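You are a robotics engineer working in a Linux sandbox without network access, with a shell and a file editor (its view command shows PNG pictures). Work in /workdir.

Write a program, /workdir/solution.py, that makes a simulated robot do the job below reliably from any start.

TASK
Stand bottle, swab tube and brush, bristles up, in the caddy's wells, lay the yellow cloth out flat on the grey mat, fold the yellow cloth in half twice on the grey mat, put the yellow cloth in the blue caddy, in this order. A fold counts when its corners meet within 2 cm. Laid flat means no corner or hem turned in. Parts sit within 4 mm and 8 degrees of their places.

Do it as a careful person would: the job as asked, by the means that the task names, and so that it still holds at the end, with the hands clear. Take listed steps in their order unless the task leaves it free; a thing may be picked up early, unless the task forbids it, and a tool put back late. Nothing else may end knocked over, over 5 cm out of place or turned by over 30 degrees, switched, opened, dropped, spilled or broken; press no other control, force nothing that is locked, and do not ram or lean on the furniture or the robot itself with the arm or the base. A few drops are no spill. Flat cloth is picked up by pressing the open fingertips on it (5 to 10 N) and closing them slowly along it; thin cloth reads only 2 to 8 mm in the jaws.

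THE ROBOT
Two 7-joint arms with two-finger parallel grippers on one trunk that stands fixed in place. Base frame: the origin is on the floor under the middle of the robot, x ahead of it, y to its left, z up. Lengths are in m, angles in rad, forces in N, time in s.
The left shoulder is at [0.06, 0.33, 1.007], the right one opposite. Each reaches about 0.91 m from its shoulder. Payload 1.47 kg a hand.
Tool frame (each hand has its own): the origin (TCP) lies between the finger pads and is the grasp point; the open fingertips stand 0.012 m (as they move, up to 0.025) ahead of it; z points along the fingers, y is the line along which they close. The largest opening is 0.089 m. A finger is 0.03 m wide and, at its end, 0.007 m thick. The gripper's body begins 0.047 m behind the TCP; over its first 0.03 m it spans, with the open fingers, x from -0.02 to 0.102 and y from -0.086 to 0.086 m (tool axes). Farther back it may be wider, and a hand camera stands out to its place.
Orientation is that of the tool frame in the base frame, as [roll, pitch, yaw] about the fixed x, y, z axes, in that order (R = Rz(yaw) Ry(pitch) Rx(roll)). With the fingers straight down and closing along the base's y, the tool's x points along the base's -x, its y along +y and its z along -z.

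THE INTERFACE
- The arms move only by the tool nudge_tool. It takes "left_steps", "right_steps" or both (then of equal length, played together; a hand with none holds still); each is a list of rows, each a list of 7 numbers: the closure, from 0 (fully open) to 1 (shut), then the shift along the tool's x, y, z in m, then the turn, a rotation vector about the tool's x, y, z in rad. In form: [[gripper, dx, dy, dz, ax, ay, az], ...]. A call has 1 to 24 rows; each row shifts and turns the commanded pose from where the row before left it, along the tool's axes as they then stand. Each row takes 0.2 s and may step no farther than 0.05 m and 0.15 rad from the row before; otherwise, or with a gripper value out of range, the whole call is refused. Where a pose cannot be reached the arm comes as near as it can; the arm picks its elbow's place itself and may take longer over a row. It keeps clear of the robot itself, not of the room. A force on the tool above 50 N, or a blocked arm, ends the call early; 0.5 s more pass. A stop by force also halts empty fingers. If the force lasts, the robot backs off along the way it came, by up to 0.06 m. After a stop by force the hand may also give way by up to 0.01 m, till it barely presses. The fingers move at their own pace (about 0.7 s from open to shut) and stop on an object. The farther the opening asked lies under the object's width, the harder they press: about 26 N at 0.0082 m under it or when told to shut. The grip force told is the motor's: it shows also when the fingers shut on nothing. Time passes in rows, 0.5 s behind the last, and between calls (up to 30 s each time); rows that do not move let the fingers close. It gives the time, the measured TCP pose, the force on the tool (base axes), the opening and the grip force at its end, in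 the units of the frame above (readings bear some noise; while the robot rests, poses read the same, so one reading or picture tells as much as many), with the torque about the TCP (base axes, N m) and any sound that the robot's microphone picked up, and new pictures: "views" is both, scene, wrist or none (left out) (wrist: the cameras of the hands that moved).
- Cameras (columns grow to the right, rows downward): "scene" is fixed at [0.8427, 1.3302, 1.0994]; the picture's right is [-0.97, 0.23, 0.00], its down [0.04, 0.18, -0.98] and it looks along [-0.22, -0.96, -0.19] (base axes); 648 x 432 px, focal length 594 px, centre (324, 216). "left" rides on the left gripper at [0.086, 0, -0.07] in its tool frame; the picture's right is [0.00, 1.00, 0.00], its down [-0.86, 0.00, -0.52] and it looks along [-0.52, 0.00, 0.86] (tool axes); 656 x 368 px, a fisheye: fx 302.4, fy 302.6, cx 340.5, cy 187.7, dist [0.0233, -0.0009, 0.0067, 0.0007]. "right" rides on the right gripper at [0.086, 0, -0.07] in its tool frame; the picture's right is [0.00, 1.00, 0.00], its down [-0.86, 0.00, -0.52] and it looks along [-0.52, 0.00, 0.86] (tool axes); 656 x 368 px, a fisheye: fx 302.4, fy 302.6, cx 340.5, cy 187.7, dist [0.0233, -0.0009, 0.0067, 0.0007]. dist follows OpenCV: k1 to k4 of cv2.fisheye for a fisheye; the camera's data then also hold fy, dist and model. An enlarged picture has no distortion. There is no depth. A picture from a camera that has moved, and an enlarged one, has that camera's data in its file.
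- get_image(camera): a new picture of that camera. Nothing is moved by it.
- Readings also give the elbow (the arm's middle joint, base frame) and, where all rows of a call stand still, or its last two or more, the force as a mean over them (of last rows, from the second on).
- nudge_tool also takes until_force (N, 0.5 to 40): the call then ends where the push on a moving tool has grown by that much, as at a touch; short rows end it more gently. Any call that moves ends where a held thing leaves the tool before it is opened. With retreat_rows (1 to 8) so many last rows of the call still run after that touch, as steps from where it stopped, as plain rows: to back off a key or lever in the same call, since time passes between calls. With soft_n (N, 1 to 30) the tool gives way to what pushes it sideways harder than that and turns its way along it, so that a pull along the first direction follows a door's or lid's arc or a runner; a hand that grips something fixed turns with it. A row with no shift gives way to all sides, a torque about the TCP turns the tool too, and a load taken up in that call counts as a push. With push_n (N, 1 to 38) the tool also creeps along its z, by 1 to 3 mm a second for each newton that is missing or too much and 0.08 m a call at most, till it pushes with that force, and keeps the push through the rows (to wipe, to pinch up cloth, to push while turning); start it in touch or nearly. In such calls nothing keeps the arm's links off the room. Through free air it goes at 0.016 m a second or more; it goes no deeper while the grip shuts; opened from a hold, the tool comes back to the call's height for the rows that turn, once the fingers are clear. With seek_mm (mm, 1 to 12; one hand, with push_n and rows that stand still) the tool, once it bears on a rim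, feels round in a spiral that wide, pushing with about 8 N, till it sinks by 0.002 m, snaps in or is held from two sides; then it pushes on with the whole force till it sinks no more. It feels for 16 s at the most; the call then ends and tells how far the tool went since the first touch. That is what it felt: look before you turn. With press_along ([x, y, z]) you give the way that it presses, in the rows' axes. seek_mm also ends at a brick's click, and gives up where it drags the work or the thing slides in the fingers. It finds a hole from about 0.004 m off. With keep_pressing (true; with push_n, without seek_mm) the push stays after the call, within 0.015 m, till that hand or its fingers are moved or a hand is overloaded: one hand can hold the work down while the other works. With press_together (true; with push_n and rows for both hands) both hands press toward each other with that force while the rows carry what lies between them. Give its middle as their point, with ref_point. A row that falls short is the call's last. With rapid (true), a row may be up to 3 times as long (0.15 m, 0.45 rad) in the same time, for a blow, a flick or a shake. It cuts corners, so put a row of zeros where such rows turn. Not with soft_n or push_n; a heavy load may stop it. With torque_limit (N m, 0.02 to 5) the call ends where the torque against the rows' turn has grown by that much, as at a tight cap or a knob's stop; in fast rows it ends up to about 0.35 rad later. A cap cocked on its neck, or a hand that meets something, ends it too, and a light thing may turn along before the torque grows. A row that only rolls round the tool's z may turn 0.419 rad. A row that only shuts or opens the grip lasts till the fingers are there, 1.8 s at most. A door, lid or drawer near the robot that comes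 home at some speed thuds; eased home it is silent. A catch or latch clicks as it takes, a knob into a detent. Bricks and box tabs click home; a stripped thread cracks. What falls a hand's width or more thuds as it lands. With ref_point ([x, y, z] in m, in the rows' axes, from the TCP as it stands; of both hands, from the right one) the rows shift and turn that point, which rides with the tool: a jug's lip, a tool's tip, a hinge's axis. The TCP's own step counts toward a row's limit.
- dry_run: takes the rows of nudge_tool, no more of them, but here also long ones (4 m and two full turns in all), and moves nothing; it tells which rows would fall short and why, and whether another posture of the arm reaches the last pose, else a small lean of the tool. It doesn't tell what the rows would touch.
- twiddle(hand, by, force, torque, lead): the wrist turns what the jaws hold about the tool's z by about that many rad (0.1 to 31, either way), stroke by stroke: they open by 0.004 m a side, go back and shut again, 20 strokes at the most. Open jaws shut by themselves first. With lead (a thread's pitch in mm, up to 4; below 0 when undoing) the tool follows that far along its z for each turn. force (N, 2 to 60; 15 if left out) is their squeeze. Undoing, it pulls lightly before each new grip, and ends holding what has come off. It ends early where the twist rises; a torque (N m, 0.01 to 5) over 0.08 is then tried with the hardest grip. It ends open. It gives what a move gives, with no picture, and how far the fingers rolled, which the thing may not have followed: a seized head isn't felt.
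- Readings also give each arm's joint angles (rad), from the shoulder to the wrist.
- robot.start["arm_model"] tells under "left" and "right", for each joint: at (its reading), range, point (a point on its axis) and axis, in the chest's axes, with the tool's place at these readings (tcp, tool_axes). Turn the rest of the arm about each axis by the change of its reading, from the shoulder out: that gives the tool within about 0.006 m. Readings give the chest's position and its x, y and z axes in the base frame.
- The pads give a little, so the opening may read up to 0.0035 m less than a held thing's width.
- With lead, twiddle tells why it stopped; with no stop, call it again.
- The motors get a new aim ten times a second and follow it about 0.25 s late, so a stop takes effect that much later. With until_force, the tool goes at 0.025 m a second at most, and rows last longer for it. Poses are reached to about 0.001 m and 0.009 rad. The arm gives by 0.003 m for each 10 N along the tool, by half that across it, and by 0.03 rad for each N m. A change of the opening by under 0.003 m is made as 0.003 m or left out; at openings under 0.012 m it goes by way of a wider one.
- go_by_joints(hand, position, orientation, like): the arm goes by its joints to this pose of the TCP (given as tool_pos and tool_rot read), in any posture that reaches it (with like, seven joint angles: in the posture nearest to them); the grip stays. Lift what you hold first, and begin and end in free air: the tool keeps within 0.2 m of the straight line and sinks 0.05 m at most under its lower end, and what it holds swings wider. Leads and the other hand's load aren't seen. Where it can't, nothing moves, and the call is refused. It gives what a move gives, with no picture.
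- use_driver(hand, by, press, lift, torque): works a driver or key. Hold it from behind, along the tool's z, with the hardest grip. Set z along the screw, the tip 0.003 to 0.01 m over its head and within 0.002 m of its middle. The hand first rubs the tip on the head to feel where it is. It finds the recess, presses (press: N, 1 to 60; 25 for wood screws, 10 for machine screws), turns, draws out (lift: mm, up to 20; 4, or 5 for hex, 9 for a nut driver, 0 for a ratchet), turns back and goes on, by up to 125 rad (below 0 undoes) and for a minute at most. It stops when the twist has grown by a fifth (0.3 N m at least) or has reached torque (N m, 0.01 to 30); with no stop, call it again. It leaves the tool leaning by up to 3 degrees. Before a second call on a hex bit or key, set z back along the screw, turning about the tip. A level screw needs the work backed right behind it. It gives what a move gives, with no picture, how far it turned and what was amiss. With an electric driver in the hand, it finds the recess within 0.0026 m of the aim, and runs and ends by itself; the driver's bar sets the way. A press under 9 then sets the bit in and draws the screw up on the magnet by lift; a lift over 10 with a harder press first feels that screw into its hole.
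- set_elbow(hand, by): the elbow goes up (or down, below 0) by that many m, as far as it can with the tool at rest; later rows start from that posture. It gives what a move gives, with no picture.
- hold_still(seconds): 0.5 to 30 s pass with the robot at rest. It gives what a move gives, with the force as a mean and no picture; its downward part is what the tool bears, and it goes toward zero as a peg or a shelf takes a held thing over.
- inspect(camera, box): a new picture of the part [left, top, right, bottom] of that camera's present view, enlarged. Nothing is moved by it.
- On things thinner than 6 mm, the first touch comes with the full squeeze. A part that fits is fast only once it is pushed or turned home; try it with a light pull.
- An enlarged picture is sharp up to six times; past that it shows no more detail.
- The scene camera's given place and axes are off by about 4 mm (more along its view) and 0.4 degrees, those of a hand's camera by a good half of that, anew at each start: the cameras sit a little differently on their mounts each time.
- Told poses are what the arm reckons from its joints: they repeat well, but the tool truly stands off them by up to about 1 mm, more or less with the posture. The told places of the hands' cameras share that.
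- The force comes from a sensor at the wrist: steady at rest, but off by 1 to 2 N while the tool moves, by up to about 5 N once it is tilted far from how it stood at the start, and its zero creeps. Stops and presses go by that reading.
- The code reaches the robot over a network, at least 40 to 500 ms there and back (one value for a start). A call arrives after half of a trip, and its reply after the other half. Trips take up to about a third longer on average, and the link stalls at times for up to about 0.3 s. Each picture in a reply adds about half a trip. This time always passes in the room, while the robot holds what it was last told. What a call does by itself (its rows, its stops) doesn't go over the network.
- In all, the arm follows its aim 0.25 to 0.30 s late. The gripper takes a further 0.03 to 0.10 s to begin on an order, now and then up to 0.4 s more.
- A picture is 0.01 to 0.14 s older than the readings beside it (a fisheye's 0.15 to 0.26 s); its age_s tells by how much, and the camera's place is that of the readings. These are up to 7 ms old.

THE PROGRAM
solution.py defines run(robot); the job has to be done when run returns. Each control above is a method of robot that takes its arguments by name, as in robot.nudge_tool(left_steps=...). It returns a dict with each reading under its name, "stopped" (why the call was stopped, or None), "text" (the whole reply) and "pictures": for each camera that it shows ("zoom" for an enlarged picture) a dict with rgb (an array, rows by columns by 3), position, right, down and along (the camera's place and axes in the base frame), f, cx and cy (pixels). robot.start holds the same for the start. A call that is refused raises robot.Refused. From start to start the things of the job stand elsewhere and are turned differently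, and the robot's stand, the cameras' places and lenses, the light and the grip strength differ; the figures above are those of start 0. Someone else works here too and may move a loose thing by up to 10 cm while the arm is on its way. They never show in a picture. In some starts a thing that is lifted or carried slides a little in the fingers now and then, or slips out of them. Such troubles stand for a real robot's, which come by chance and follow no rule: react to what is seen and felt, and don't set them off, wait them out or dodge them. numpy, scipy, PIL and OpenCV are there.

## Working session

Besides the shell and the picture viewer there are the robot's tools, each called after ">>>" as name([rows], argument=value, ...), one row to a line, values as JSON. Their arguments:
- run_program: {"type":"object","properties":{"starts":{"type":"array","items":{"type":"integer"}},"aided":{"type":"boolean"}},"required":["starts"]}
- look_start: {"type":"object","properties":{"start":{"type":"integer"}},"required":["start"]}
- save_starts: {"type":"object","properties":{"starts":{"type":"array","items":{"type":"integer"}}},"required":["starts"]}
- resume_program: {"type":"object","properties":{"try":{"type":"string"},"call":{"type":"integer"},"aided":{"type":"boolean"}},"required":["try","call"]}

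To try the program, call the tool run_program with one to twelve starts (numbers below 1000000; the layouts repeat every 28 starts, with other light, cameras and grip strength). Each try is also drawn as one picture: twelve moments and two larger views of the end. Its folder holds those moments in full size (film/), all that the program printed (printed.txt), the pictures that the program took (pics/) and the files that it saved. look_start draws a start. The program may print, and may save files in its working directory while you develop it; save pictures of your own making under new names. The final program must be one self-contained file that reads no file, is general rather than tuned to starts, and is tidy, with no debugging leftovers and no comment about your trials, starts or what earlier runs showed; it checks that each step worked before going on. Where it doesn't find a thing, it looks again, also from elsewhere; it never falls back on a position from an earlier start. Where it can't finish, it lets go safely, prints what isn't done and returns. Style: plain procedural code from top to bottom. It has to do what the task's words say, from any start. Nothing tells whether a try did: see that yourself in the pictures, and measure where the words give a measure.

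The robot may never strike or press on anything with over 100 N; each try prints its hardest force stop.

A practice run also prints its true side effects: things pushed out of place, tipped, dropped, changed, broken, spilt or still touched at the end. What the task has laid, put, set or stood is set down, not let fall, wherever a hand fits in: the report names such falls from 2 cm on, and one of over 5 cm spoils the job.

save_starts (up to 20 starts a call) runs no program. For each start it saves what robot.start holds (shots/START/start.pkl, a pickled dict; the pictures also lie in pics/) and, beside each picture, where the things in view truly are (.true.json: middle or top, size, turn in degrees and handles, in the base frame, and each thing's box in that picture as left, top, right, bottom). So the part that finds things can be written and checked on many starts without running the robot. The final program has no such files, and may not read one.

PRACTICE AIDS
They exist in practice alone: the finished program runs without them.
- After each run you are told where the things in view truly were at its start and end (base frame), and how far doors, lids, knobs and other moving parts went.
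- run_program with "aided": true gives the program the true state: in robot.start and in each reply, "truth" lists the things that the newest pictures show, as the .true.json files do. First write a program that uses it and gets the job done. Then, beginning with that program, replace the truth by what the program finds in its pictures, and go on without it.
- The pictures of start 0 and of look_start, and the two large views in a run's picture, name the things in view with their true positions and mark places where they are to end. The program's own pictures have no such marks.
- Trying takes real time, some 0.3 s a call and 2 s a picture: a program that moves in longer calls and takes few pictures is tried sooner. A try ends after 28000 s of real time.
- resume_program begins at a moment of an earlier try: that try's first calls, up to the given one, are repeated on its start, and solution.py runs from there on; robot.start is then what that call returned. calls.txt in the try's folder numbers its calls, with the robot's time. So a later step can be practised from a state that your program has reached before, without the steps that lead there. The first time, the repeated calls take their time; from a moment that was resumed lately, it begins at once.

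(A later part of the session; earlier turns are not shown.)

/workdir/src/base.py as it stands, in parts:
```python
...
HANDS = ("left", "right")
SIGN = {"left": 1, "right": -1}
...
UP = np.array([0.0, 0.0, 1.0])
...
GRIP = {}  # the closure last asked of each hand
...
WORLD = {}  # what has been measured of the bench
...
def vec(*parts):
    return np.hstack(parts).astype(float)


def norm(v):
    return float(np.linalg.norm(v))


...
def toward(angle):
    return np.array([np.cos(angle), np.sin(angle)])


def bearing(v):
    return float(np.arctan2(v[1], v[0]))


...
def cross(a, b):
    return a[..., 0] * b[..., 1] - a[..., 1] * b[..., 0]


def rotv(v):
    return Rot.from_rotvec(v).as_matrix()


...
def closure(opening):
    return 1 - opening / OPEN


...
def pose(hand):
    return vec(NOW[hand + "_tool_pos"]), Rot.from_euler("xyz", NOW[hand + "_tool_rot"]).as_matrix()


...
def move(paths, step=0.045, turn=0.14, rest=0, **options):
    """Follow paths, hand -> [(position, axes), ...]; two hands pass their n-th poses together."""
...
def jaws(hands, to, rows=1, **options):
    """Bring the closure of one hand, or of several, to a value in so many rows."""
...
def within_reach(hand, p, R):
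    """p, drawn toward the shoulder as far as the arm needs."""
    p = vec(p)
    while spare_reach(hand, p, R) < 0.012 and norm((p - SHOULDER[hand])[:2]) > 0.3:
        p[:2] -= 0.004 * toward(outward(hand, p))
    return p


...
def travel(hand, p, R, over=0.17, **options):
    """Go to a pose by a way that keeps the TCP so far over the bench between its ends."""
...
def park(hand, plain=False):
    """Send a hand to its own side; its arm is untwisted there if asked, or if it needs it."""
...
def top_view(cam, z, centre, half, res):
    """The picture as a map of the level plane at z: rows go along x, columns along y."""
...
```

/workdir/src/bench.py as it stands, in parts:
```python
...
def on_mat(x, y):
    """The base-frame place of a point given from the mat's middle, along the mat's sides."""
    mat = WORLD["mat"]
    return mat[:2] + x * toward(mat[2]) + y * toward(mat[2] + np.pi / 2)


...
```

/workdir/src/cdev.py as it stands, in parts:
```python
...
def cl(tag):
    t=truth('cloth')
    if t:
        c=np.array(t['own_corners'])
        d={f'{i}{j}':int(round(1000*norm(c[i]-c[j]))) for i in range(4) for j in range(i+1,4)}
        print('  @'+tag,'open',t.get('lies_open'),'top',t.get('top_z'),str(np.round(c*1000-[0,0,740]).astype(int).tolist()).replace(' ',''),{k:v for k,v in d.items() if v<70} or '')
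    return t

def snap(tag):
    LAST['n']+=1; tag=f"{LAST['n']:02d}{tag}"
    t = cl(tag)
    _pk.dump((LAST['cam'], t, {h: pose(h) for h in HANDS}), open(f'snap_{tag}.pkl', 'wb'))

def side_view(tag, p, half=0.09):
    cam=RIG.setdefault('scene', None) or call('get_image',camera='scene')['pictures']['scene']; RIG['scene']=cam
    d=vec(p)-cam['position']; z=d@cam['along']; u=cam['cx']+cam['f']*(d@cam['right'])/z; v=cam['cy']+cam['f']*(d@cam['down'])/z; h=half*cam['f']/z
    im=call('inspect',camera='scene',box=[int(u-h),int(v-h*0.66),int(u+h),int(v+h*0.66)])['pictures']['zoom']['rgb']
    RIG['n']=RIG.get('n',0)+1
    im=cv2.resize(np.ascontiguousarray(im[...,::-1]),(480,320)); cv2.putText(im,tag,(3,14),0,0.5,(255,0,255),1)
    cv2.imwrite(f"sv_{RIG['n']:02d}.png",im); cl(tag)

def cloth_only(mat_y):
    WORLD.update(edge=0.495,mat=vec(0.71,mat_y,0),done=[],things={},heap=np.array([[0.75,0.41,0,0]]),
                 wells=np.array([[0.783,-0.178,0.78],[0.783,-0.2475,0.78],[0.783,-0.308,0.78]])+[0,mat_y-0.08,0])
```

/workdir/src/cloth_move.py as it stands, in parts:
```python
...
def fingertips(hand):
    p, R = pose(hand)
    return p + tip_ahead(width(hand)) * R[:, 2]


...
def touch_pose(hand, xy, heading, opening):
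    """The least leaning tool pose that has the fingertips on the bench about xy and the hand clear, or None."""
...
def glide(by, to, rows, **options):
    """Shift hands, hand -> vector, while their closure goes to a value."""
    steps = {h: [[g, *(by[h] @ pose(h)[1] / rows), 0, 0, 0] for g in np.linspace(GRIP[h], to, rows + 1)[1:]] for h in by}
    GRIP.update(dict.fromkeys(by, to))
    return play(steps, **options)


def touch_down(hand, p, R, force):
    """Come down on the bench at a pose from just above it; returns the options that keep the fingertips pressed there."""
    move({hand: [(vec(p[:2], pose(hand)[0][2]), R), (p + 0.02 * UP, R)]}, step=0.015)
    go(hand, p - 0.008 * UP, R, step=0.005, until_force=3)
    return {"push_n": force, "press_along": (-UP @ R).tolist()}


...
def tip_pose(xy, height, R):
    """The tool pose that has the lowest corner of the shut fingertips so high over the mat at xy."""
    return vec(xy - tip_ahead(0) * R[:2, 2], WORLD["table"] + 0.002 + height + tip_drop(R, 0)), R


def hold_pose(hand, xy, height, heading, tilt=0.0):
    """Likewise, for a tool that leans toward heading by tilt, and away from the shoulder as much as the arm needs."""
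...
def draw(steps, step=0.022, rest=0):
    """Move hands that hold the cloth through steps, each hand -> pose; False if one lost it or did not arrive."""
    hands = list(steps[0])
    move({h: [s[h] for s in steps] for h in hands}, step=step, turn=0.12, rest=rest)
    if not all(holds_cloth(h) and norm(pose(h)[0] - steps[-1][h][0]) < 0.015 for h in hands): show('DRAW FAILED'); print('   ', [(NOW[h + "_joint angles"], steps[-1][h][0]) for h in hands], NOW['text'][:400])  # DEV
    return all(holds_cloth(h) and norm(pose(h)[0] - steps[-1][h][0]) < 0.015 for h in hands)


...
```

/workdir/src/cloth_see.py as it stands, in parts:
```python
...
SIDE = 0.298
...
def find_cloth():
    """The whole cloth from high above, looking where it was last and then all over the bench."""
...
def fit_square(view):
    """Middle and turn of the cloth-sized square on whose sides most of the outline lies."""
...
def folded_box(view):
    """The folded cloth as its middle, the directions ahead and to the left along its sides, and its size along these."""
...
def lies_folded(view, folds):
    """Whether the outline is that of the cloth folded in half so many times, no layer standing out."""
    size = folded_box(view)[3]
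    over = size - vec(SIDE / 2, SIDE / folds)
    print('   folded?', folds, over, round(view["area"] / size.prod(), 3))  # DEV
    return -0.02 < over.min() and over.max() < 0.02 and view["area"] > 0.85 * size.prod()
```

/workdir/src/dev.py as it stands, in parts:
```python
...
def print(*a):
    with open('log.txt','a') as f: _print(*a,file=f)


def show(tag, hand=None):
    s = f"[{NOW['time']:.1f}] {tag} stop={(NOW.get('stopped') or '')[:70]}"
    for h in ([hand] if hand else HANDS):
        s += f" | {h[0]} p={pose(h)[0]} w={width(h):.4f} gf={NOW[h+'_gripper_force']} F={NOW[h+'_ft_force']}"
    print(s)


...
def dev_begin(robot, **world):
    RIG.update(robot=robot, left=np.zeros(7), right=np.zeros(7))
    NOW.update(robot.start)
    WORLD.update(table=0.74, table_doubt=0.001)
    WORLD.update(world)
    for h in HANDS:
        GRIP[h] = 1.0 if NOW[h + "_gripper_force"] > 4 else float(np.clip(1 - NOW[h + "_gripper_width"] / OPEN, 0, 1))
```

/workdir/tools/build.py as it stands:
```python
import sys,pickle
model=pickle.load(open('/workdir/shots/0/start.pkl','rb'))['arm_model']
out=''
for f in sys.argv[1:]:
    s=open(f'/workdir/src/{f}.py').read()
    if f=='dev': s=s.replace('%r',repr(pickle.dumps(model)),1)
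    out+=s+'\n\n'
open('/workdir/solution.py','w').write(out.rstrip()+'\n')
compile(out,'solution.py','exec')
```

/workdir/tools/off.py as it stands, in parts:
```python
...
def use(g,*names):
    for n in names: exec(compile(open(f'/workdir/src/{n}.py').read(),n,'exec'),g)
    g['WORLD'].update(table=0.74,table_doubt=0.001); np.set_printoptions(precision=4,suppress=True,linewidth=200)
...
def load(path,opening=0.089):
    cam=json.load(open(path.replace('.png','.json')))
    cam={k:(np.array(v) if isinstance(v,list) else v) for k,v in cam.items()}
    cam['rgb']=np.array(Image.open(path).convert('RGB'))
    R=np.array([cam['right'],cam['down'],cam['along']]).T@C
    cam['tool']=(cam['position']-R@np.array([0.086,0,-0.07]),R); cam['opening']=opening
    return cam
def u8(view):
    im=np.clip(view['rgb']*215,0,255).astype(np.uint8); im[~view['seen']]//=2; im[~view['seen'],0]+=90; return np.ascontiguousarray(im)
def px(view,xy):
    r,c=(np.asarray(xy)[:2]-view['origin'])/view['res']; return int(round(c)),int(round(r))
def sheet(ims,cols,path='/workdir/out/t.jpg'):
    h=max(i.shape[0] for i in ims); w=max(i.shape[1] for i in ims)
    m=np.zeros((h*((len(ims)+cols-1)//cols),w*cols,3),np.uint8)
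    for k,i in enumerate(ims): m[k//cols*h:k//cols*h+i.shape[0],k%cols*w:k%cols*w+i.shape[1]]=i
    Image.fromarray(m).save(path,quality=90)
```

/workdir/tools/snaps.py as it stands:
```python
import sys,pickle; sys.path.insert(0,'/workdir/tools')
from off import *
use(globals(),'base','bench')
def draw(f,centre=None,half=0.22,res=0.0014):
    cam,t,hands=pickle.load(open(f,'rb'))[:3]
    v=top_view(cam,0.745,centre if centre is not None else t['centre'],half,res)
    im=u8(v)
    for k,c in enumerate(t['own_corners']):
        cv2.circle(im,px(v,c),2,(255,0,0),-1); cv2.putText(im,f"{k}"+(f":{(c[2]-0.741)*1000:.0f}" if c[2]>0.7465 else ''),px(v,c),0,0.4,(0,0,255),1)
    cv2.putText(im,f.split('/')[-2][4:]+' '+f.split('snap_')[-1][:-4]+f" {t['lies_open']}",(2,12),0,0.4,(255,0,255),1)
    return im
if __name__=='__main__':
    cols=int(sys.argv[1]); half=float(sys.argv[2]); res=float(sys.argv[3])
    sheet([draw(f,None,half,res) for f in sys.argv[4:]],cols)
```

```bash
cd /workdir; for s in 3 12 1; do echo "=== $s"; grep -v "^park\|^caddy" runs/042_start$s/log.txt | sed 's/np.float64//g; s/array//g; s/  */ /g' | cut -c1-200; done
```

```text
=== 3
 @01o open 0.29 top 0.785 [[813,425,1],[849,359,20],[834,333,28],[655,467,1]] {'12': 31}
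LOOK folds 0 area 0.290 t=9
 first [0.6524 0.461 ] 3.2
 hover left [0.6524 0.461 ] [0.0037 0.0036] 0.0
 pinched left 0.036000000000000004 0.0027
 @02k open 0.67 top 0.782 [[720,87,24],[734,-48,3],[537,157,3],[749,293,3]] 
 kite [(([0.5371, 0.1575]), 0.238, 0.8)]
 hover right [0.5371 0.1575] [-0.001 -0.0003] 0.0
 pinched right 0.036000000000000004 0.002
 span 0.202 pull 0.05
 span 0.208 pull 0.20
 span 0.214 pull 0.10
 span 0.220 pull 0.15
 span 0.226 pull 0.80
 span 0.232 pull 2.50
 @hang open 0.21 top 1.109 [[673,229,129],[726,-46,113],[670,-47,353],[675,198,345]] 
 @03o open 0.95 top 0.769 [[821,232,3],[842,-57,3],[559,-55,8],[563,221,3]] 
LOOK folds 0 area 0.921 t=90
 flat? [0.2744 0.2768 0.2845 0.2546] dent 0.0177 skew 0.0013 margin 0.0287 [2.9, 1.6, 8.8, 6.9]
 strokes [([-13., -8.]), ([11., -2.]), ([18., 17.]), ([-24., 18.])]
 @04o open 1.0 top 0.749 [[836,265,3],[841,-32,3],[553,-33,7],[547,254,5]] 
LOOK folds 0 area 0.972 t=125
 flat? [0.2879 0.2839 0.2907 0.2871] dent 0.0057 skew 0.0017 margin -0.0046 [2.2, 1.8, 2.1, 1.9]
 strokes [([ -6., -26.]), ([ 11., -25.]), ([ 11., -15.]), ([ -2., -13.])]
 @05o open 1.0 top 0.749 [[839,238,3],[851,-58,3],[557,-71,5],[549,222,5]] 
LOOK folds 0 area 0.979 t=150
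 flat? [0.2927 0.2944 0.2954 0.2916] dent 0.0029 skew 0.0056 margin 0.0156 [1.1, 1.8, 1.4, 1.8]
 hover right [ 0.5566 -0.0693] [ 0.001 -0.0014] 0.0
 pinched right 0.033 0.002
 hover left [0.5476 0.2232] [-0.0037 -0.0049] nan
 pinched left 0.033 0.0027
 @06s open 0.52 top 0.878 [[742,216,3],[731,-81,3],[610,-37,117],[609,201,129]] 
 sight left [0.75 0.229] (([0.7403, 0.2153]), 1.3)
 @07s open 0.52 top 0.878 [[742,216,3],[731,-81,3],[610,-37,117],[609,201,129]] 
 sight right [ 0.75 -0.069] (([ 0.7307, -0.0808]), 1.8)
 @08s open 0.49 top 0.833 [[740,216,3],[731,-81,3],[668,-48,75],[674,189,86]] 
 sight left [0.7403 0.2153] (([0.7383, 0.2151]), 3.2)
 @09s open 0.49 top 0.833 [[740,216,3],[731,-81,3],[668,-48,75],[674,189,86]] 
 sight right [ 0.7307 -0.0808] (([ 0.7315, -0.0817]), 3.4)
 @10o open 0.48 top 0.771 [[739,216,3],[732,-81,3],[725,-73,21],[731,196,15]] {'03': 25, '12': 21}
LOOK folds 1 area 0.462 t=198
 folded? 1 [-0.0059 -0.0001] 0.963
 hover left [0.6618 0.2174] [-0. -0.0045] 0.0
 pinched left 0.033 0.0062
 @11s open 0.26 top 0.871 [[704,55,96],[732,-81,3],[726,-73,20],[717,36,109]] {'03': 26, '12': 20}
 sight left [ 0.7273 -0.0783] (([ 0.7288, -0.0857]), 3.3)
 @12o open 0.26 top 0.776 [[726,-68,36],[732,-81,3],[731,-78,5],[724,-71,23]] {'01': 36, '02': 33, '03': 13, '12': 4, '13': 24, '23': 21}
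LOOK folds 2 area 0.240 t=232
 folded? 2 [-0.0014 -0.0017] 0.981
 hover right [ 0.6675 -0.0784] [-0.0001 -0.002 ] 0.0
 pinched right 0.046 0.0031
 @13o open 0.26 top 0.774 [[697,-315,34],[707,-299,5],[711,-313,5],[693,-310,18]] {'01': 35, '02': 32, '03': 17, '12': 15, '13': 22, '23': 22}
LOOK folds 2 area 0.244 t=259
 folded? 2 [-0.0009 0.0051] 0.95
real 1018.9758491516113
=== 12
 @01o open 0.31 top 0.79 [[794,423,1],[851,365,1],[825,318,12],[646,465,1]] {'12': 55}
LOOK folds 0 area 0.303 t=9
 first [0.6489 0.4656] 4.0
 hover left [0.6489 0.4656] [ 0.0001 -0.0003] 0.0
 pinched left 0.036000000000000004 0.0027
 @02k open 0.52 top 0.78 [[820,51,3],[690,-21,3],[582,99,3],[746,296,7]] 
 kite [(([0.5831, 0.1008]), 0.244, 1.3), (([0.6481, 0.0264]), 0.278, 4.2), (([0.8176, 0.0517]), 0.252, 0.8)]
 hover right [0.8176 0.0517] [0.0008 0.0007] 0.7
 pinched right 0.036000000000000004 0.0021
 span 0.209 pull 0.10
 span 0.215 pull 0.05
 span 0.221 pull 0.10
 span 0.227 pull 0.15
 span 0.233 pull -0.20
 span 0.239 pull 0.70
 span 0.245 pull 2.40
 @hang open 0.18 top 1.104 [[661,-62,350],[605,-52,97],[633,225,102],[682,191,350]] 
 @03o open 0.98 top 0.756 [[838,-75,3],[560,-57,9],[578,236,3],[859,202,3]] 
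LOOK folds 0 area 0.950 t=82
 flat? [0.2915 0.2768 0.2891 0.2655] dent 0.0243 skew 0.0101 margin 0.0216 [1.0, 3.2, 4.7, 0.7]
 strokes [([-1., -9.]), ([22., -9.]), ([30., 6.]), ([-3., 1.])]
 @04o open 1.0 top 0.752 [[872,-83,3],[582,-51,9],[608,243,3],[899,202,5]] 
LOOK folds 0 area 0.962 t=110
 flat? [0.2913 0.2872 0.2861 0.2887] dent 0.0105 skew 0.0148 margin -0.0074 [1.0, 1.5, 6.0, 0.5]
 strokes [([-23., -14.]), ([-9., 2.]), ([-18., 18.]), ([-32., -4.])]
 @05o open 0.99 top 0.755 [[852,-78,3],[560,-65,9],[562,226,3],[855,209,6]] 
LOOK folds 0 area 0.955 t=138
 flat? [0.2888 0.2856 0.2866 0.2885] dent 0.0076 skew 0.0142 margin 0.0219 [0.9, 1.7, 3.9, 1.0]
 strokes [([ -8., -11.]), ([ 7., -4.]), ([ 7., 11.]), ([-6., 0.])]
 @06o open 1.0 top 0.75 [[853,-76,3],[559,-70,9],[564,227,3],[860,216,4]] 
LOOK folds 0 area 0.979 t=162
 flat? [0.2956 0.2905 0.2938 0.2908] dent 0.0054 skew 0.0046 margin 0.0213 [0.5, 1.6, 3.1, 0.8]
 hover right [ 0.5588 -0.0677] [ 0.0004 -0.0055] 0.0
 pinched right 0.033 0.0024
 hover left [0.5653 0.2278] [-0.0012 -0.0011] nan
 pinched left 0.033 0.0021
 @07s open 0.55 top 0.877 [[737,-67,3],[610,-43,132],[609,204,122],[739,223,4]] 
 sight left [0.75 0.229] (([0.7367, 0.2241]), 2.6)
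 @08s open 0.55 top 0.877 [[737,-67,3],[610,-43,132],[609,204,122],[739,223,4]] 
 sight right [ 0.75 -0.069] (([ 0.7323, -0.0699]), 1.5)
 @09s open 0.53 top 0.837 [[737,-67,3],[668,-44,89],[672,202,79],[739,223,4]] 
 sight left [0.7367 0.2241] (([0.7383, 0.2246]), 3.9)
 @10s open 0.53 top 0.837 [[737,-67,3],[668,-44,89],[671,202,79],[739,223,4]] 
 sight right [ 0.7323 -0.0699] (([ 0.7321, -0.066 ]), 3.5)
 @11o open 0.5 top 0.763 [[737,-67,3],[728,-51,17],[730,212,23],[739,224,6]] {'01': 23, '23': 23}
LOOK folds 1 area 0.485 t=207
 folded? 1 [-0.0014 0.0049] 0.963
 hover left [0.6651 0.2258] [0. 0.0035] 0.0
 pinched left 0.033 0.0045
 @12s open 0.27 top 0.859 [[737,-65,3],[728,-48,16],[730,41,113],[717,52,86]] {'01': 23, '23': 32}
 sight left [ 0.7321 -0.0664] (([ 0.7353, -0.0669]), 3.4)
 @13o open 0.27 top 0.771 [[738,-65,3],[728,-50,15],[731,-66,14],[729,-49,31]] {'01': 22, '02': 13, '03': 33, '12': 16, '13': 16, '23': 24}
LOOK folds 2 area 0.248 t=239
 folded? 2 [0.0041 0.0036] 0.942
 hover right [ 0.6705 -0.0721] [-0. 0.003] 0.0
 pinched right 0.046 0.0057
 @14o open 0.26 top 0.774 [[707,-291,5],[704,-286,6],[702,-304,11],[698,-297,34]] {'01': 6, '02': 15, '03': 31, '12': 19, '13': 31, '23': 24}
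LOOK folds 2 area 0.248 t=263
 folded? 2 [0.0035 0.0013] 0.962
real 963.7601625919342
=== 1
 @01o open 0.33 top 0.796 [[808,498,1],[788,351,1],[794,365,3],[644,544,1]] {'12': 15}
LOOK folds 0 area 0.331 t=10
 first [0.6514 0.5439] 4.6
 hover left [0.6514 0.5439] [-0.004 0.0007] 0.0
 pinched left 0.036000000000000004 0.0026
 @02k open 0.44 top 0.78 [[708,147,3],[610,33,18],[606,134,3],[733,351,4]] 
 kite [(([0.6076, 0.1381]), 0.239, 2.2), (([0.7847, 0.1044]), 0.241, 5.1)]
 hover right [0.6076 0.1381] [ 0.0011 -0.0009] 0.4
 pinched right 0.036000000000000004 0.0026
 span 0.204 pull -0.05
 span 0.210 pull -0.10
 span 0.216 pull 0.15
 span 0.222 pull 0.30
 span 0.228 pull 2.25
 @hang open 0.14 top 1.104 [[675,287,119],[686,1,89],[679,-4,354],[660,238,343]] 
 @03o open 0.98 top 0.756 [[830,306,3],[860,11,4],[570,-11,3],[553,259,3]] 
LOOK folds 0 area 0.967 t=79
 flat? [0.2737 0.2867 0.2974 0.2761] dent 0.0115 skew 0.0119 margin -0.0021 [3.0, 1.0, 2.6, 4.7]
 strokes [([-14., -14.]), ([ -0., -17.]), ([ 13., -12.]), ([-14., 14.])]
 @04o open 1.0 top 0.748 [[822,297,3],[846,2,4],[552,-20,3],[529,271,4]] 
LOOK folds 0 area 1.001 t=106
 flat? [0.2923 0.2934 0.2983 0.296 ] dent 0.0043 skew 0.0013 margin -0.0013 [1.8, 0.9, 1.7, 1.5]
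 strokes [([ 6., -7.]), ([13., -8.]), ([17., -5.]), ([12., 2.])]
 pair [0.5307 0.2778] [ 0.5544 -0.0135] 1.5 1.8 False
 hover right [ 0.5544 -0.0135] [-0.0016 -0.003 ] 0.0
 pinched right 0.033 0.0019
 hover left [0.5307 0.2778] [-0.0026 -0.0066] 0.0
 pinched left 0.033 0.0026
 span 0.234 pull 0.00
 span 0.240 pull 0.10
 span 0.246 pull 0.00
 span 0.252 pull 2.40
 @hang open 0.15 top 1.11 [[685,264,88],[681,-31,91],[667,-9,370],[668,246,359]] 
 @05o open 1.0 top 0.752 [[848,265,3],[841,-31,4],[554,-20,3],[565,259,5]] 
LOOK folds 0 area 0.983 t=154
 flat? [0.2606 0.288 0.2987 0.2975] dent 0.0298 skew 0.0191 margin 0.0205 [2.6, 1.1, 1.5, 6.6]
 strokes [([-8., -6.]), ([ 5., -2.]), ([2., 1.]), ([-5., 30.])]
 @06o open 1.0 top 0.751 [[848,270,3],[821,-25,4],[528,5,3],[563,286,4]] 
LOOK folds 0 area 0.998 t=180
 flat? [0.3008 0.2933 0.2986 0.2642] dent 0.0297 skew 0.0216 margin -0.0018 [2.5, 1.3, 1.5, 6.7]
 strokes [([12., -9.]), ([20., -0.]), ([9., 3.]), ([-24., -2.])]
 @07o open 1.0 top 0.751 [[828,288,3],[839,-10,3],[543,-13,3],[541,272,11]] 
LOOK folds 0 area 1.001 t=208
 flat? [0.2906 0.2948 0.3004 0.2909] dent 0.0061 skew 0.0049 margin 0.0086 [2.1, 0.8, 1.8, 4.8]
 strokes [([ 6., -4.]), ([12., -1.]), ([12., -0.]), ([2., 6.])]
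 @08o open 1.0 top 0.751 [[843,287,3],[849,-9,4],[555,-14,3],[553,270,11]] 
LOOK folds 0 area 0.999 t=238
 flat? [0.2913 0.2937 0.2988 0.2903] dent 0.0076 skew 0.0102 margin 0.0147 [2.2, 1.1, 1.6, 5.4]
 pair [0.8461 0.2933] [ 0.8507 -0.0055] 1.6 1.1 True
 hover right [ 0.8507 -0.0055] [-0.0028 -0.0021] 0.7
 pinched right 0.033 0.0019
 hover left [0.8461 0.2933] [-0.0005 -0.0053] 0.4
 pinched left 0.033 0.0
 hover left [0.8456 0.288 ] [-0.0063 -0.0063] 0.4
 pinched left 0.04 0.0026
 span 0.216 pull -0.05
 span 0.222 pull 0.00
 span 0.228 pull 0.10
 span 0.234 pull 0.55
 span 0.240 pull 1.75
 @hang open 0.15 top 1.104 [[661,248,350],[661,-9,351],[630,-24,94],[653,259,91]] 
 @09o open 0.98 top 0.757 [[845,275,4],[837,-7,3],[555,2,3],[575,283,11]] 
LOOK folds 0 area 0.974 t=302
 flat? [0.2878 0.2805 0.2949 0.277 ] dent 0.0129 skew 0.0123 margin 0.0162 [2.0, 4.5, 1.9, 5.2]
 strokes [([-5., -8.]), ([15., -7.]), ([10., -0.]), ([-14., 6.])]
 @10o open 0.99 top 0.755 [[857,266,3],[856,-17,3],[570,-14,3],[584,269,6]] 
LOOK folds 0 area 0.985 t=324
 flat? [0.2869 0.2966 0.283 0.2768] dent 0.0131 skew 0.0111 margin 0.0194 [2.2, 4.6, 2.1, 6.4]
 strokes [([-3., -4.]), ([ 2., -11.]), ([10., 5.]), ([-14., 10.])]
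 @11o open 1.0 top 0.751 [[863,280,3],[852,-11,3],[565,-8,3],[569,281,7]] 
LOOK folds 0 area 1.004 t=352
 flat? [0.2912 0.2959 0.2855 0.2902] dent 0.0135 skew 0.0013 margin 0.0190 [2.5, 4.7, 2.1, 2.3]
 strokes [([-6., -6.]), ([ 1., -12.]), ([6., 2.]), ([-4., 4.])]
 pair [0.5713 0.289 ] [ 0.567 -0.0021] 2.3 2.5 False
 hover right [ 0.567 -0.0021] [-0.0039 -0.0045] 0.0
 pinched right 0.033 0.0019
 hover left [0.5713 0.289 ] [-0.0034 -0.0096] 0.0
 pinched left 0.033 0.0026
 span 0.233 pull 0.30
 span 0.239 pull 0.30
 span 0.245 pull 0.20
 span 0.251 pull 2.35
 @hang open 0.14 top 1.102 [[681,292,102],[669,5,79],[673,-8,353],[669,246,359]] 
 @12o open 0.97 top 0.759 [[834,284,3],[835,-4,3],[557,-18,14],[561,263,9]] 
LOOK folds 0 area 0.969 t=402
 flat? [0.2808 0.2888 0.2837 0.2716] dent 0.0132 skew 0.0205 margin 0.0193 [5.7, 4.8, 2.2, 7.2]
 strokes [([-4., -7.]), ([ 9., -13.]), ([10., 4.]), ([-19., 13.])]
real 1578.0265910625458
```

```bash
cd /workdir; python3 tools/snaps.py 9 0.2 0.0019 $(ls runs/042_start{3,12,9,1}/snap_*[ok].pkl)
```

```text
(no output)
```

View /workdir/out/t.jpg

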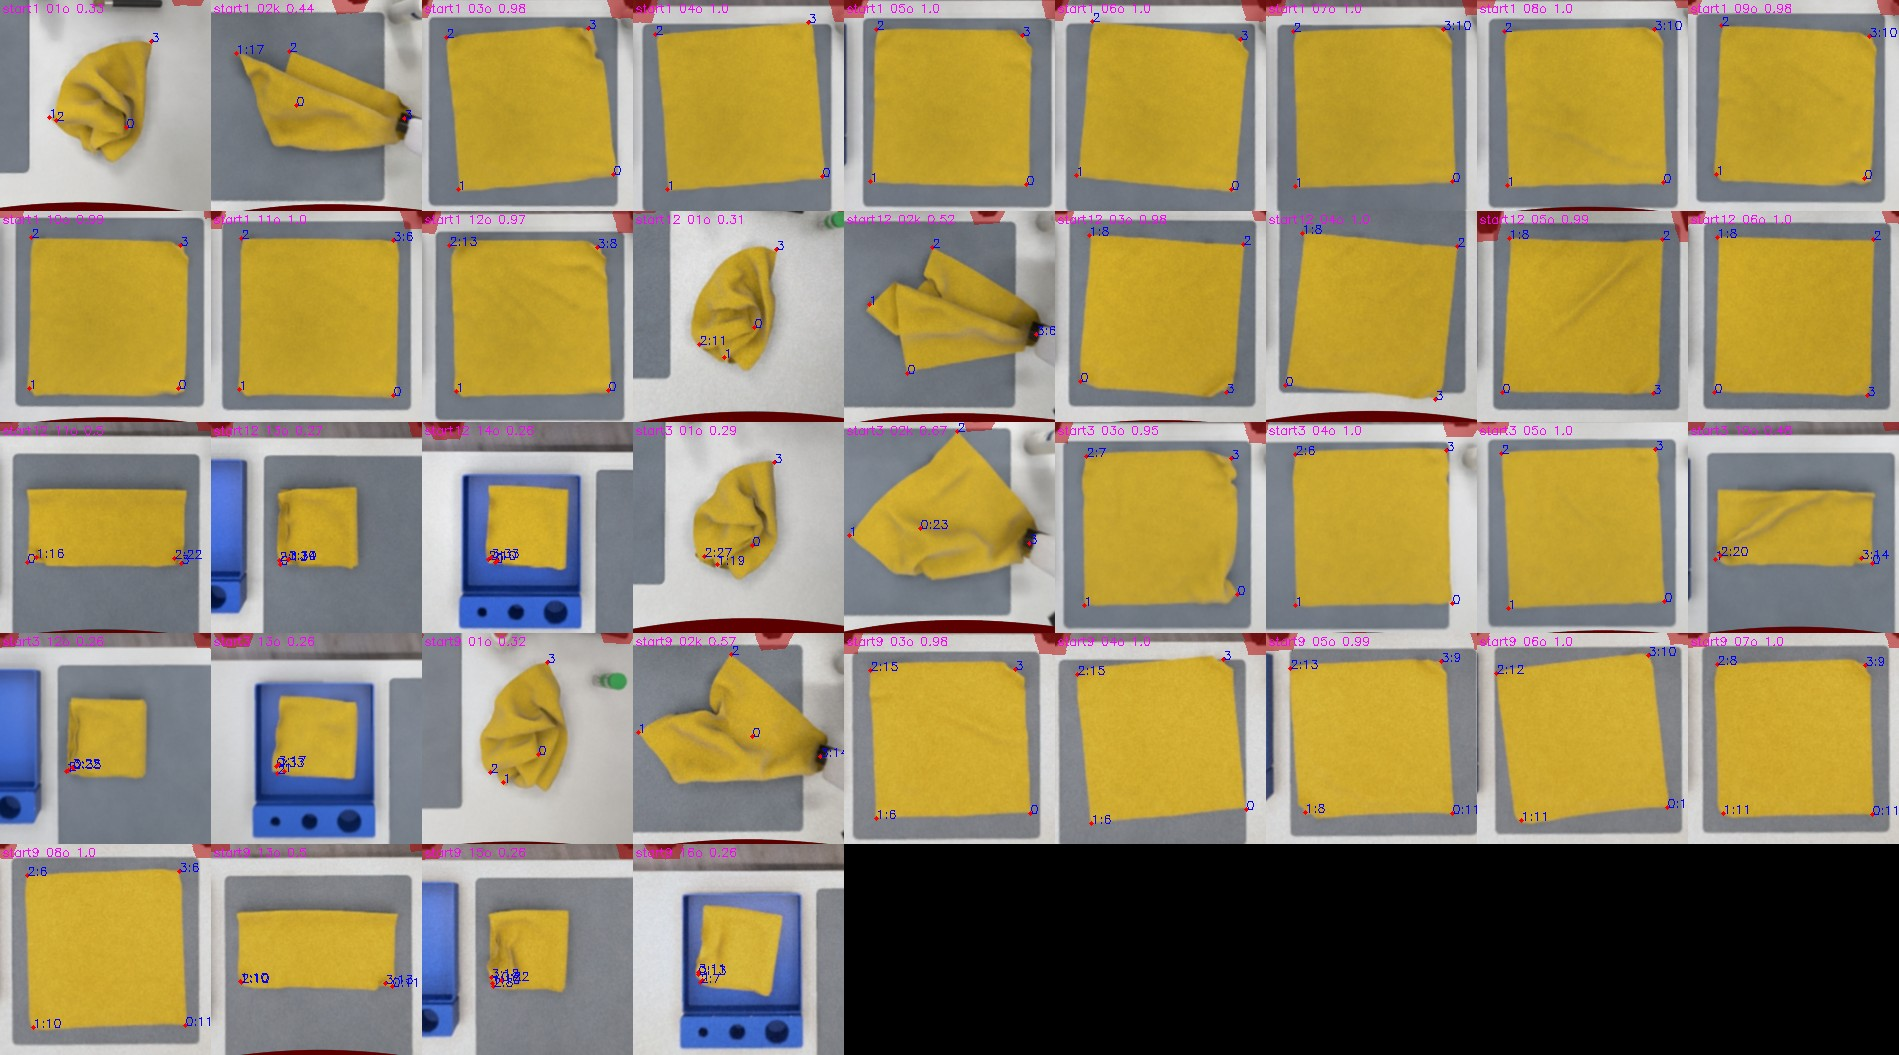

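```bash
cd /workdir; cp src/cloth_move.py src/old_cloth_move2.py
cat > src/c10.py <<'EOF'
def pinch_ridge(spots, heading, opening):
    grips = {h: touch_pose(h, spots[h], heading[h], opening) for h in spots}
    for h, (p, R) in grips.items():
        GRIP[h] = closure(opening)
        travel(h, p + 0.04 * UP, R)
    for h, (p, R) in grips.items():
        press = touch_down(h, p, R, 7); show('touch',h); print(R[2,2])
    press.pop('press_along')
    jaws(list(spots), closure(opening), rows=2, **press)
    jaws(list(spots), 1.0, rows=int(opening / 0.0045), **press)
    show('pinched')

def fold_lift(spots, heading, opening, way, end, roll, tag):
    """way: direction in which the hands travel while laying; end: where the spine comes"""
    pinch_ridge(spots, heading, opening)
    start = {h: fingertips(h)[:2] for h in spots}
    mid = np.mean(list(start.values()), 0)
    side = way[::-1] * [-1, 1]
    rel = {h: side * np.sign((start[h] - mid) @ side) * max(norm(start[h] - mid) - 0.001, 0) for h in spots}
    def at(xy, height, r=0.0):
        out = {}
        for h in spots:
            p, R = hold_pose(h, xy + rel[h], height, heading[h])
            out[h] = tip_pose(xy + rel[h], height, rotv(r * np.cross(UP, vec(way, 0))) @ R)
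        return out
    L = SIDE / 2 - opening / 2
    draw([at(mid, 0.05), at(mid, 0.1), at(mid, L + 0.025)], 0.02, rest=2); show('up')
    side_view(tag + ' up', vec(mid, 0.83), 0.17)
    end = end - opening / 2 * way
    draw([at(end - (L + 0.01) * way, L + 0.025), at(end - (L + 0.01) * way, L), at(end - 0.09 * way, 0.085, roll / 3)], 0.02)
    side_view(tag + ' mid', vec(mid, 0.80), 0.17)
    draw([at(end - 0.04 * way, 0.04, roll * 0.7), at(end, 0.012, roll)], 0.02); show('down')
    side_view(tag + ' down', vec(mid, 0.80), 0.17)
    glide({h: vec(0.012 * way, 0) for h in spots}, closure(0.036), 4)
    move({h: [(within_reach(h, pose(h)[0] + 0.06 * UP, pose(h)[1]), pose(h)[1])] for h in spots}, step=0.015)
    side_view(tag + ' free', vec(mid, 0.80), 0.17)

def run(robot):
    dev_begin(robot); cloth_only(0.08); WORLD.update(heap=np.zeros((0,4)), cloth=on_mat(0,0))
    view = find_cloth(); snap('o')
    sq = fit_square(view); print(sq)
    spots = {h: sq[:2] + SIGN[h] * (SIDE / 2 - 0.02) * toward(sq[2] + np.pi / 2) for h in ('right','left')}
    fold_lift(spots, {h: sq[2] - SIGN[h] * np.pi / 2 for h in HANDS}, 0.04, -toward(0), on_mat(-0.135, 0), 0.3, 'f1')
    view = find_cloth(); snap('o'); lies_folded(view, 1)
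    middle, ahead, left, size = folded_box(view)
    park('right')
    fold_lift({'left': middle}, {'left': bearing(ahead)}, 0.05, left, middle + 0.03 * left, 0.3, 'f2')
    view = find_cloth(); snap('o'); lies_folded(view, 2)
EOF
python3 tools/build.py base bench items cloth_see cloth_move dev cdev c10; cat tools/sv.py
```

```text
# sheet of a run's side views and top views:  sv.py RUN cols [half res]
import sys,glob; sys.path.insert(0,'/workdir/tools')
from snaps import *
d=sorted(glob.glob(f'/workdir/runs/{sys.argv[1]}*'))
ims=[]
for r in d:
    ims+=[np.array(Image.open(f).convert('RGB').resize((390,260))) for f in sorted(glob.glob(r+'/sv_*.png'))]
    for f in sorted(glob.glob(r+'/snap_*.pkl'),key=os.path.getmtime):
        ims.append(draw(f,None,np.array([0.115,0.1725]) if len(sys.argv)<4 else float(sys.argv[3])*np.array([1,1.5]),0.00089 if len(sys.argv)<4 else float(sys.argv[3])/129))
sheet(ims,int(sys.argv[2]))
```

>>> resume_program(try="028_start22", call=73, aided=true)

```text
start 22: the program ran to its end; ended at 242 s after 42 calls; force stops 0; side effects: none; picture: runs/043_start22/film.png
truly, at the start (base frame, m): flux cleaner bottle middle [0.509, 0.312, 0.79], turned 45.0 degrees; swab tube middle [0.691, 0.524, 0.784], turned 52.0 degrees; flux brush middle [0.538, 0.463, 0.747], turned 176.0 degrees; yellow cloth middle [0.779, 0.403, 0.757], its own corners [[0.805, 0.424, 0.741], [0.87, 0.33, 0.741], [0.835, 0.332, 0.75], [0.646, 0.465, 0.741]], 33% lying open; grey mat top [0.71, 0.08, 0.742], turned -90.0 degrees; blue caddy top [0.647, -0.24, 0.744], turned -90.0 degrees
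truly, at the end (base frame, m): flux cleaner bottle middle [0.509, 0.312, 0.79], turned 45.0 degrees; swab tube middle [0.691, 0.524, 0.784], turned 52.0 degrees; flux brush middle [0.538, 0.463, 0.747], turned 176.0 degrees; yellow cloth middle [0.654, 0.024, 0.758], its own corners [[0.71, -0.033, 0.753], [0.722, -0.051, 0.755], [0.675, -0.04, 0.743], [0.669, 0.074, 0.743]], 22% lying open; grey mat top [0.71, 0.08, 0.742], turned -90.0 degrees; blue caddy top [0.647, -0.24, 0.744], turned -90.0 degrees
```

```bash
cd /workdir; grep -v "^park" runs/043_start22/log.txt | cut -c1-220; python3 tools/sv.py 043 4 0.17
```

```text
  @01o open 0.97 top 0.759 [[851,233,3],[852,-62,8],[557,-57,4],[565,236,5]] 
[ 0.7048  0.0942 -0.0054]
[169.5] touch stop=stopped in row 6 (right hand): the force on the tool changed by as muc | r p=[ 0.7046 -0.0347  0.7677] w=0.0404 gf=0.0 F=[0.2, -0.2, 1.7]
-1.0
[172.7] touch stop=stopped in row 6 (left hand): the force on the tool changed by as much | l p=[0.7057 0.2226 0.7679] w=0.0400 gf=0.3 F=[-0.2, 0.1, 1.6]
-1.0
[181.2] pinched stop= | l p=[0.7082 0.2228 0.7684] w=0.0032 gf=2.9 F=[0.1, -0.2, 6.3] | r p=[ 0.7051 -0.0328  0.7681] w=0.0024 gf=27.5 F=[-3.2, -0.6, 7.8]
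[184.1] up stop= | l p=[0.7061 0.2222 0.915 ] w=0.0029 gf=2.6 F=[-0.2, 0.0, 0.3] | r p=[ 0.7043 -0.0347  0.9161] w=0.0024 gf=27.7 F=[0.0, 0.3, 0.1]
  @f1 up open 0.1 top 0.906 [[712,230,17],[731,-57,20],[703,-62,23],[701,225,16]] {'03': 12, '12': 29}
  @f1 mid open 0.25 top 0.841 [[745,215,4],[748,-73,7],[726,-77,3],[735,211,3]] {'03': 11, '12': 23}
[189.7] down stop= | l p=[0.5882 0.207  0.7779] w=0.0029 gf=2.6 F=[-0.2, -0.1, 0.2] | r p=[ 0.5881 -0.0465  0.7782] w=0.0024 gf=27.7 F=[-0.1, 0.3, 0.2]
  @f1 down open 0.5 top 0.768 [[726,219,5],[729,-76,10],[724,-77,3],[727,216,3]] {'03': 4, '12': 9}
  @f1 free open 0.52 top 0.752 [[727,219,5],[730,-76,10],[725,-77,3],[728,216,3]] {'03': 4, '12': 9}
  @02o open 0.52 top 0.752 [[727,219,5],[730,-76,10],[725,-77,3],[728,216,3]] {'03': 4, '12': 9}
   folded? 1 [0.003  0.0007] 0.976
[215.9] touch stop=stopped in row 6 (left hand): the force on the tool changed by as much | l p=[0.6573 0.0773 0.7671] w=0.0499 gf=0.1 F=[0.6, 0.0, 1.6]
-0.9999999999999999
[222.2] pinched stop= | l p=[0.6579 0.0778 0.769 ] w=0.0112 gf=27.8 F=[-0.8, 2.0, 7.6] | r p=[ 0.5    -0.3596  0.9997] w=0.0883 gf=0.1 F=[0.1, 0.4, 0.2]
[225.9] up stop= | l p=[0.658  0.0773 0.9108] w=0.0108 gf=28.0 F=[0.0, 0.1, 0.2] | r p=[ 0.5001 -0.3596  0.9996] w=0.0883 gf=0.0 F=[0.2, 0.3, 0.2]
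  @f2 up open 0.26 top 0.902 [[722,95,23],[719,56,10],[675,-40,3],[676,184,3]] {'01': 41}
  @f2 mid open 0.18 top 0.843 [[716,-43,12],[702,-94,3],[675,-41,3],[674,68,3]] {'01': 54, '02': 42, '12': 59}
[232.2] down stop= | l p=[0.6569 0.0911 0.7771] w=0.0108 gf=28.1 F=[-0.1, 0.2, 0.3] | r p=[ 0.5002 -0.3594  0.9996] w=0.0883 gf=0.2 F=[0.1, 0.3, 0.3]
  @f2 down open 0.21 top 0.797 [[711,-30,13],[722,-48,16],[675,-40,3],[669,74,3]] {'01': 21, '02': 39, '12': 49}
  @f2 free open 0.22 top 0.796 [[710,-33,13],[722,-51,15],[675,-40,3],[669,74,3]] {'01': 22, '02': 37, '12': 50}
  @03o open 0.22 top 0.796 [[710,-33,13],[722,-51,15],[675,-40,3],[669,74,3]] {'01': 22, '02': 37, '12': 50}
   folded? 2 [ 0.0022 -0.0008] 0.841
```

View /workdir/out/t.jpg

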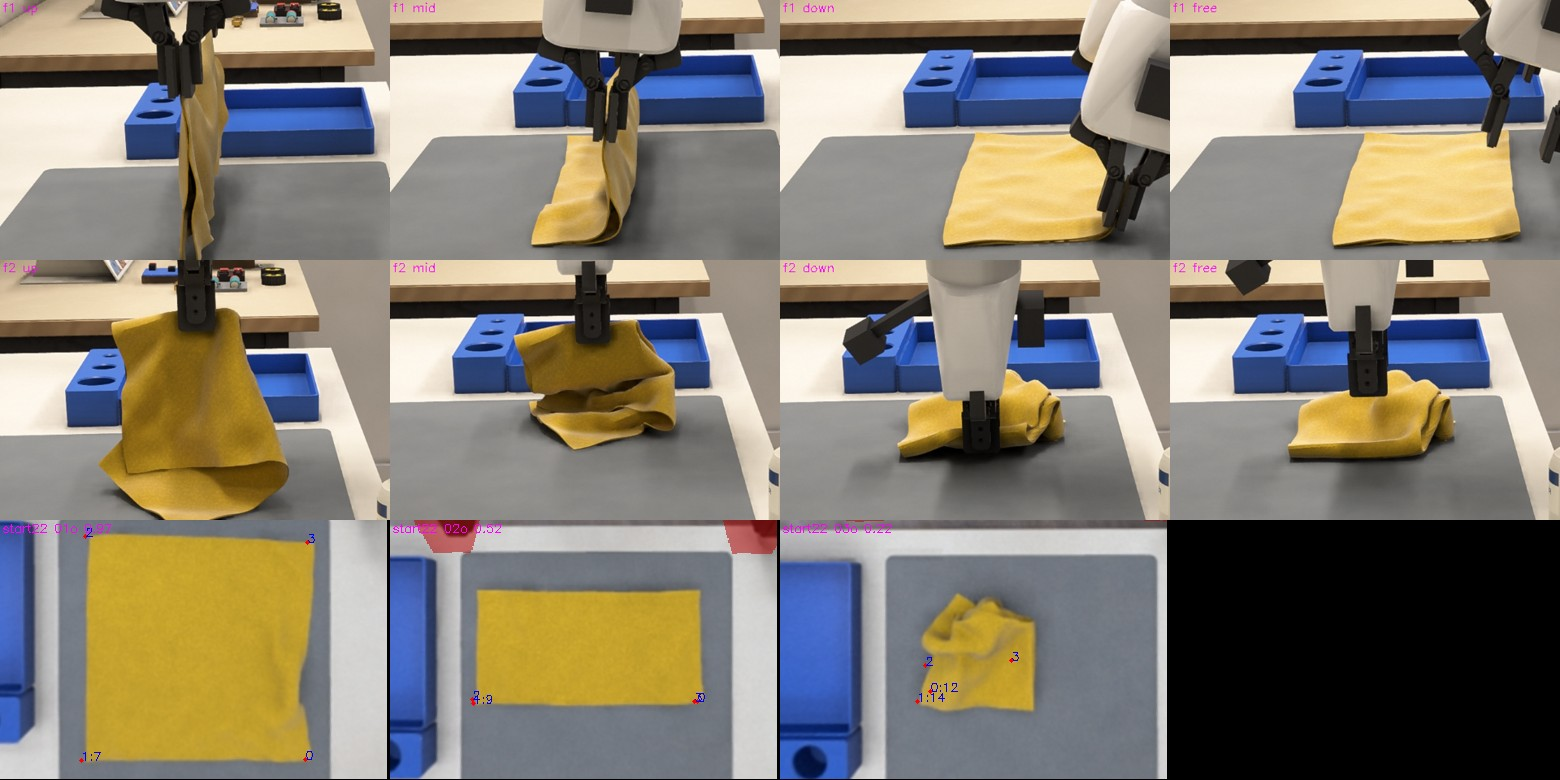

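```bash
cd /workdir; grep -h "own" runs/038_start22/log.txt | tail -2 | cut -c1-200; cat > tools/corn.py <<'EOF'
# close top views of the corners of snaps
import sys,pickle; sys.path.insert(0,'/workdir/tools')
from off import *
use(globals(),'base','bench')
ims=[]
for a in sys.argv[2:]:
    f,ks=a.split(':')
    cam,t,hands=pickle.load(open(f,'rb'))[:3]
    for k in ks:
        c=t['own_corners'][int(k)]
        v=top_view(cam,0.744,c,0.045,0.0004); v['rgb']=np.clip((v['rgb']-0.3)*1.6,0,1.15); im=u8(v)
        cv2.circle(im,px(v,c),2,(255,0,0),-1); cv2.putText(im,f.split('/')[-2][9:]+' '+f.split('snap_')[-1][:-4]+f" c{k} z{c[2]*1000-740:.0f}",(2,12),0,0.4,(255,0,255),1); ims.append(im)
sheet(ims,int(sys.argv[1]))
EOF
python3 tools/corn.py 8 $(for n in 03 04 05 06 07 08 09 10; do echo runs/042_start1/snap_${n}o.pkl:3; done) $(for n in 03 04 05 06; do echo runs/042_start12/snap_${n}o.pkl:3; done) runs/042_start3/snap_0{3,4}o.pkl:23 $(for n in 03 04 05 06 07 08; do echo runs/042_start9/snap_${n}o.pkl:3; done) runs/042_start1/snap_12o.pkl:23; for s in 22 24; do grep "@..o\|LOOK\|first\|pair\|FAIL\|kite" runs/042_start$s/log.txt | sed 's/np.float64//g; s/array//g; s/  */ /g' | cut -c1-150| grep -v LOOK; done
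```

```text
    up own [[0.811,-0.047,0.757],[0.806,-0.032,0.744],[0.805,-0.03,0.745],[0.798,-0.049,0.743]] open 0.28 top 0.76 
    z own [[0.811,-0.047,0.757],[0.806,-0.032,0.744],[0.805,-0.03,0.745],[0.798,-0.049,0.743]] open 0.28 top 0.76 
 @01o open 0.33 top 0.786 [[805,424,1],[870,330,1],[835,332,10],[646,465,1]] {'12': 36}
 first [0.6469 0.4598] 3.6
 kite [(([0.5877, 0.0864]), 0.252, 0.9)]
 @03o open 0.98 top 0.753 [[844,229,3],[844,-68,3],[560,-67,3],[564,216,3]] 
 @04o open 0.99 top 0.749 [[845,238,3],[840,-60,3],[553,-57,3],[550,236,3]] 
 @09o open 0.46 top 0.768 [[741,238,3],[731,-58,3],[726,-46,17],[736,220,18]] {'03': 24, '12': 19}
 @11o open 0.28 top 0.778 [[681,125,6],[731,-58,3],[727,-51,14],[715,-43,7]] {'12': 14, '13': 22, '23': 16}
 @12o open 0.43 top 0.792 [[662,321,1],[715,71,3],[613,48,12],[802,142,14]] 
 first [0.6119 0.0523] 2.9
 kite [(([0.7497, 0.0225]), 0.268, 14.9)]
 @14o open 0.4 top 0.773 [[714,-129,1],[715,-35,8],[833,215,14],[820,-48,23]] 
 first [0.8445 0.221 ] 13.6
 kite [(([0.6211, 0.09 ]), 0.23, 5.7), (([0.7534, 0.0317]), 0.259, 6.9)]
 @16o open 0.86 top 0.762 [[833,-50,3],[566,-36,3],[537,204,19],[786,229,3]] 
 @17o open 0.97 top 0.758 [[861,-49,3],[585,-30,3],[559,227,16],[843,242,3]] 
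 @18o open 0.98 top 0.758 [[832,-75,3],[553,-43,3],[549,219,16],[835,217,3]] 
 @19o open 0.98 top 0.758 [[844,-69,3],[565,-57,3],[549,213,14],[838,222,3]] 
 pair [0.8402 0.2255] [ 0.8427 -0.0608] 3.2 1.9 True
 @01o open 0.32 top 0.79 [[784,403,2],[826,334,18],[806,304,23],[622,431,1]] {'12': 36}
 first [0.6286 0.4287] 4.0
 kite [(([0.5664, 0.1203]), 0.24, 2.1)]
 @03o open 0.99 top 0.754 [[840,229,3],[842,-64,7],[555,-64,3],[560,216,3]] 
 @04o open 1.0 top 0.749 [[832,232,3],[829,-62,6],[534,-59,3],[544,233,5]] 
 @05o open 1.0 top 0.748 [[844,233,3],[840,-65,6],[544,-60,3],[552,231,5]] 
 @06o open 0.99 top 0.749 [[841,231,3],[839,-66,6],[546,-58,3],[551,229,5]] 
 @07o open 1.0 top 0.751 [[840,230,3],[837,-67,6],[547,-59,6],[550,227,5]] 
 @08o open 1.0 top 0.751 [[840,230,3],[837,-67,6],[547,-59,3],[549,226,5]] 
 @09o open 1.0 top 0.751 [[840,230,3],[837,-67,6],[547,-60,3],[549,226,5]] 
 @10o open 1.0 top 0.749 [[840,230,3],[837,-67,6],[543,-64,3],[546,230,5]] 
 pair [0.8436 0.2313] [ 0.8407 -0.0682] 1.0 0.7 True
 @11o open 0.97 top 0.773 [[842,221,3],[840,-59,9],[555,-72,3],[552,208,5]] 
 @12o open 0.99 top 0.774 [[844,222,3],[864,-58,12],[580,-92,3],[556,186,7]] 
```

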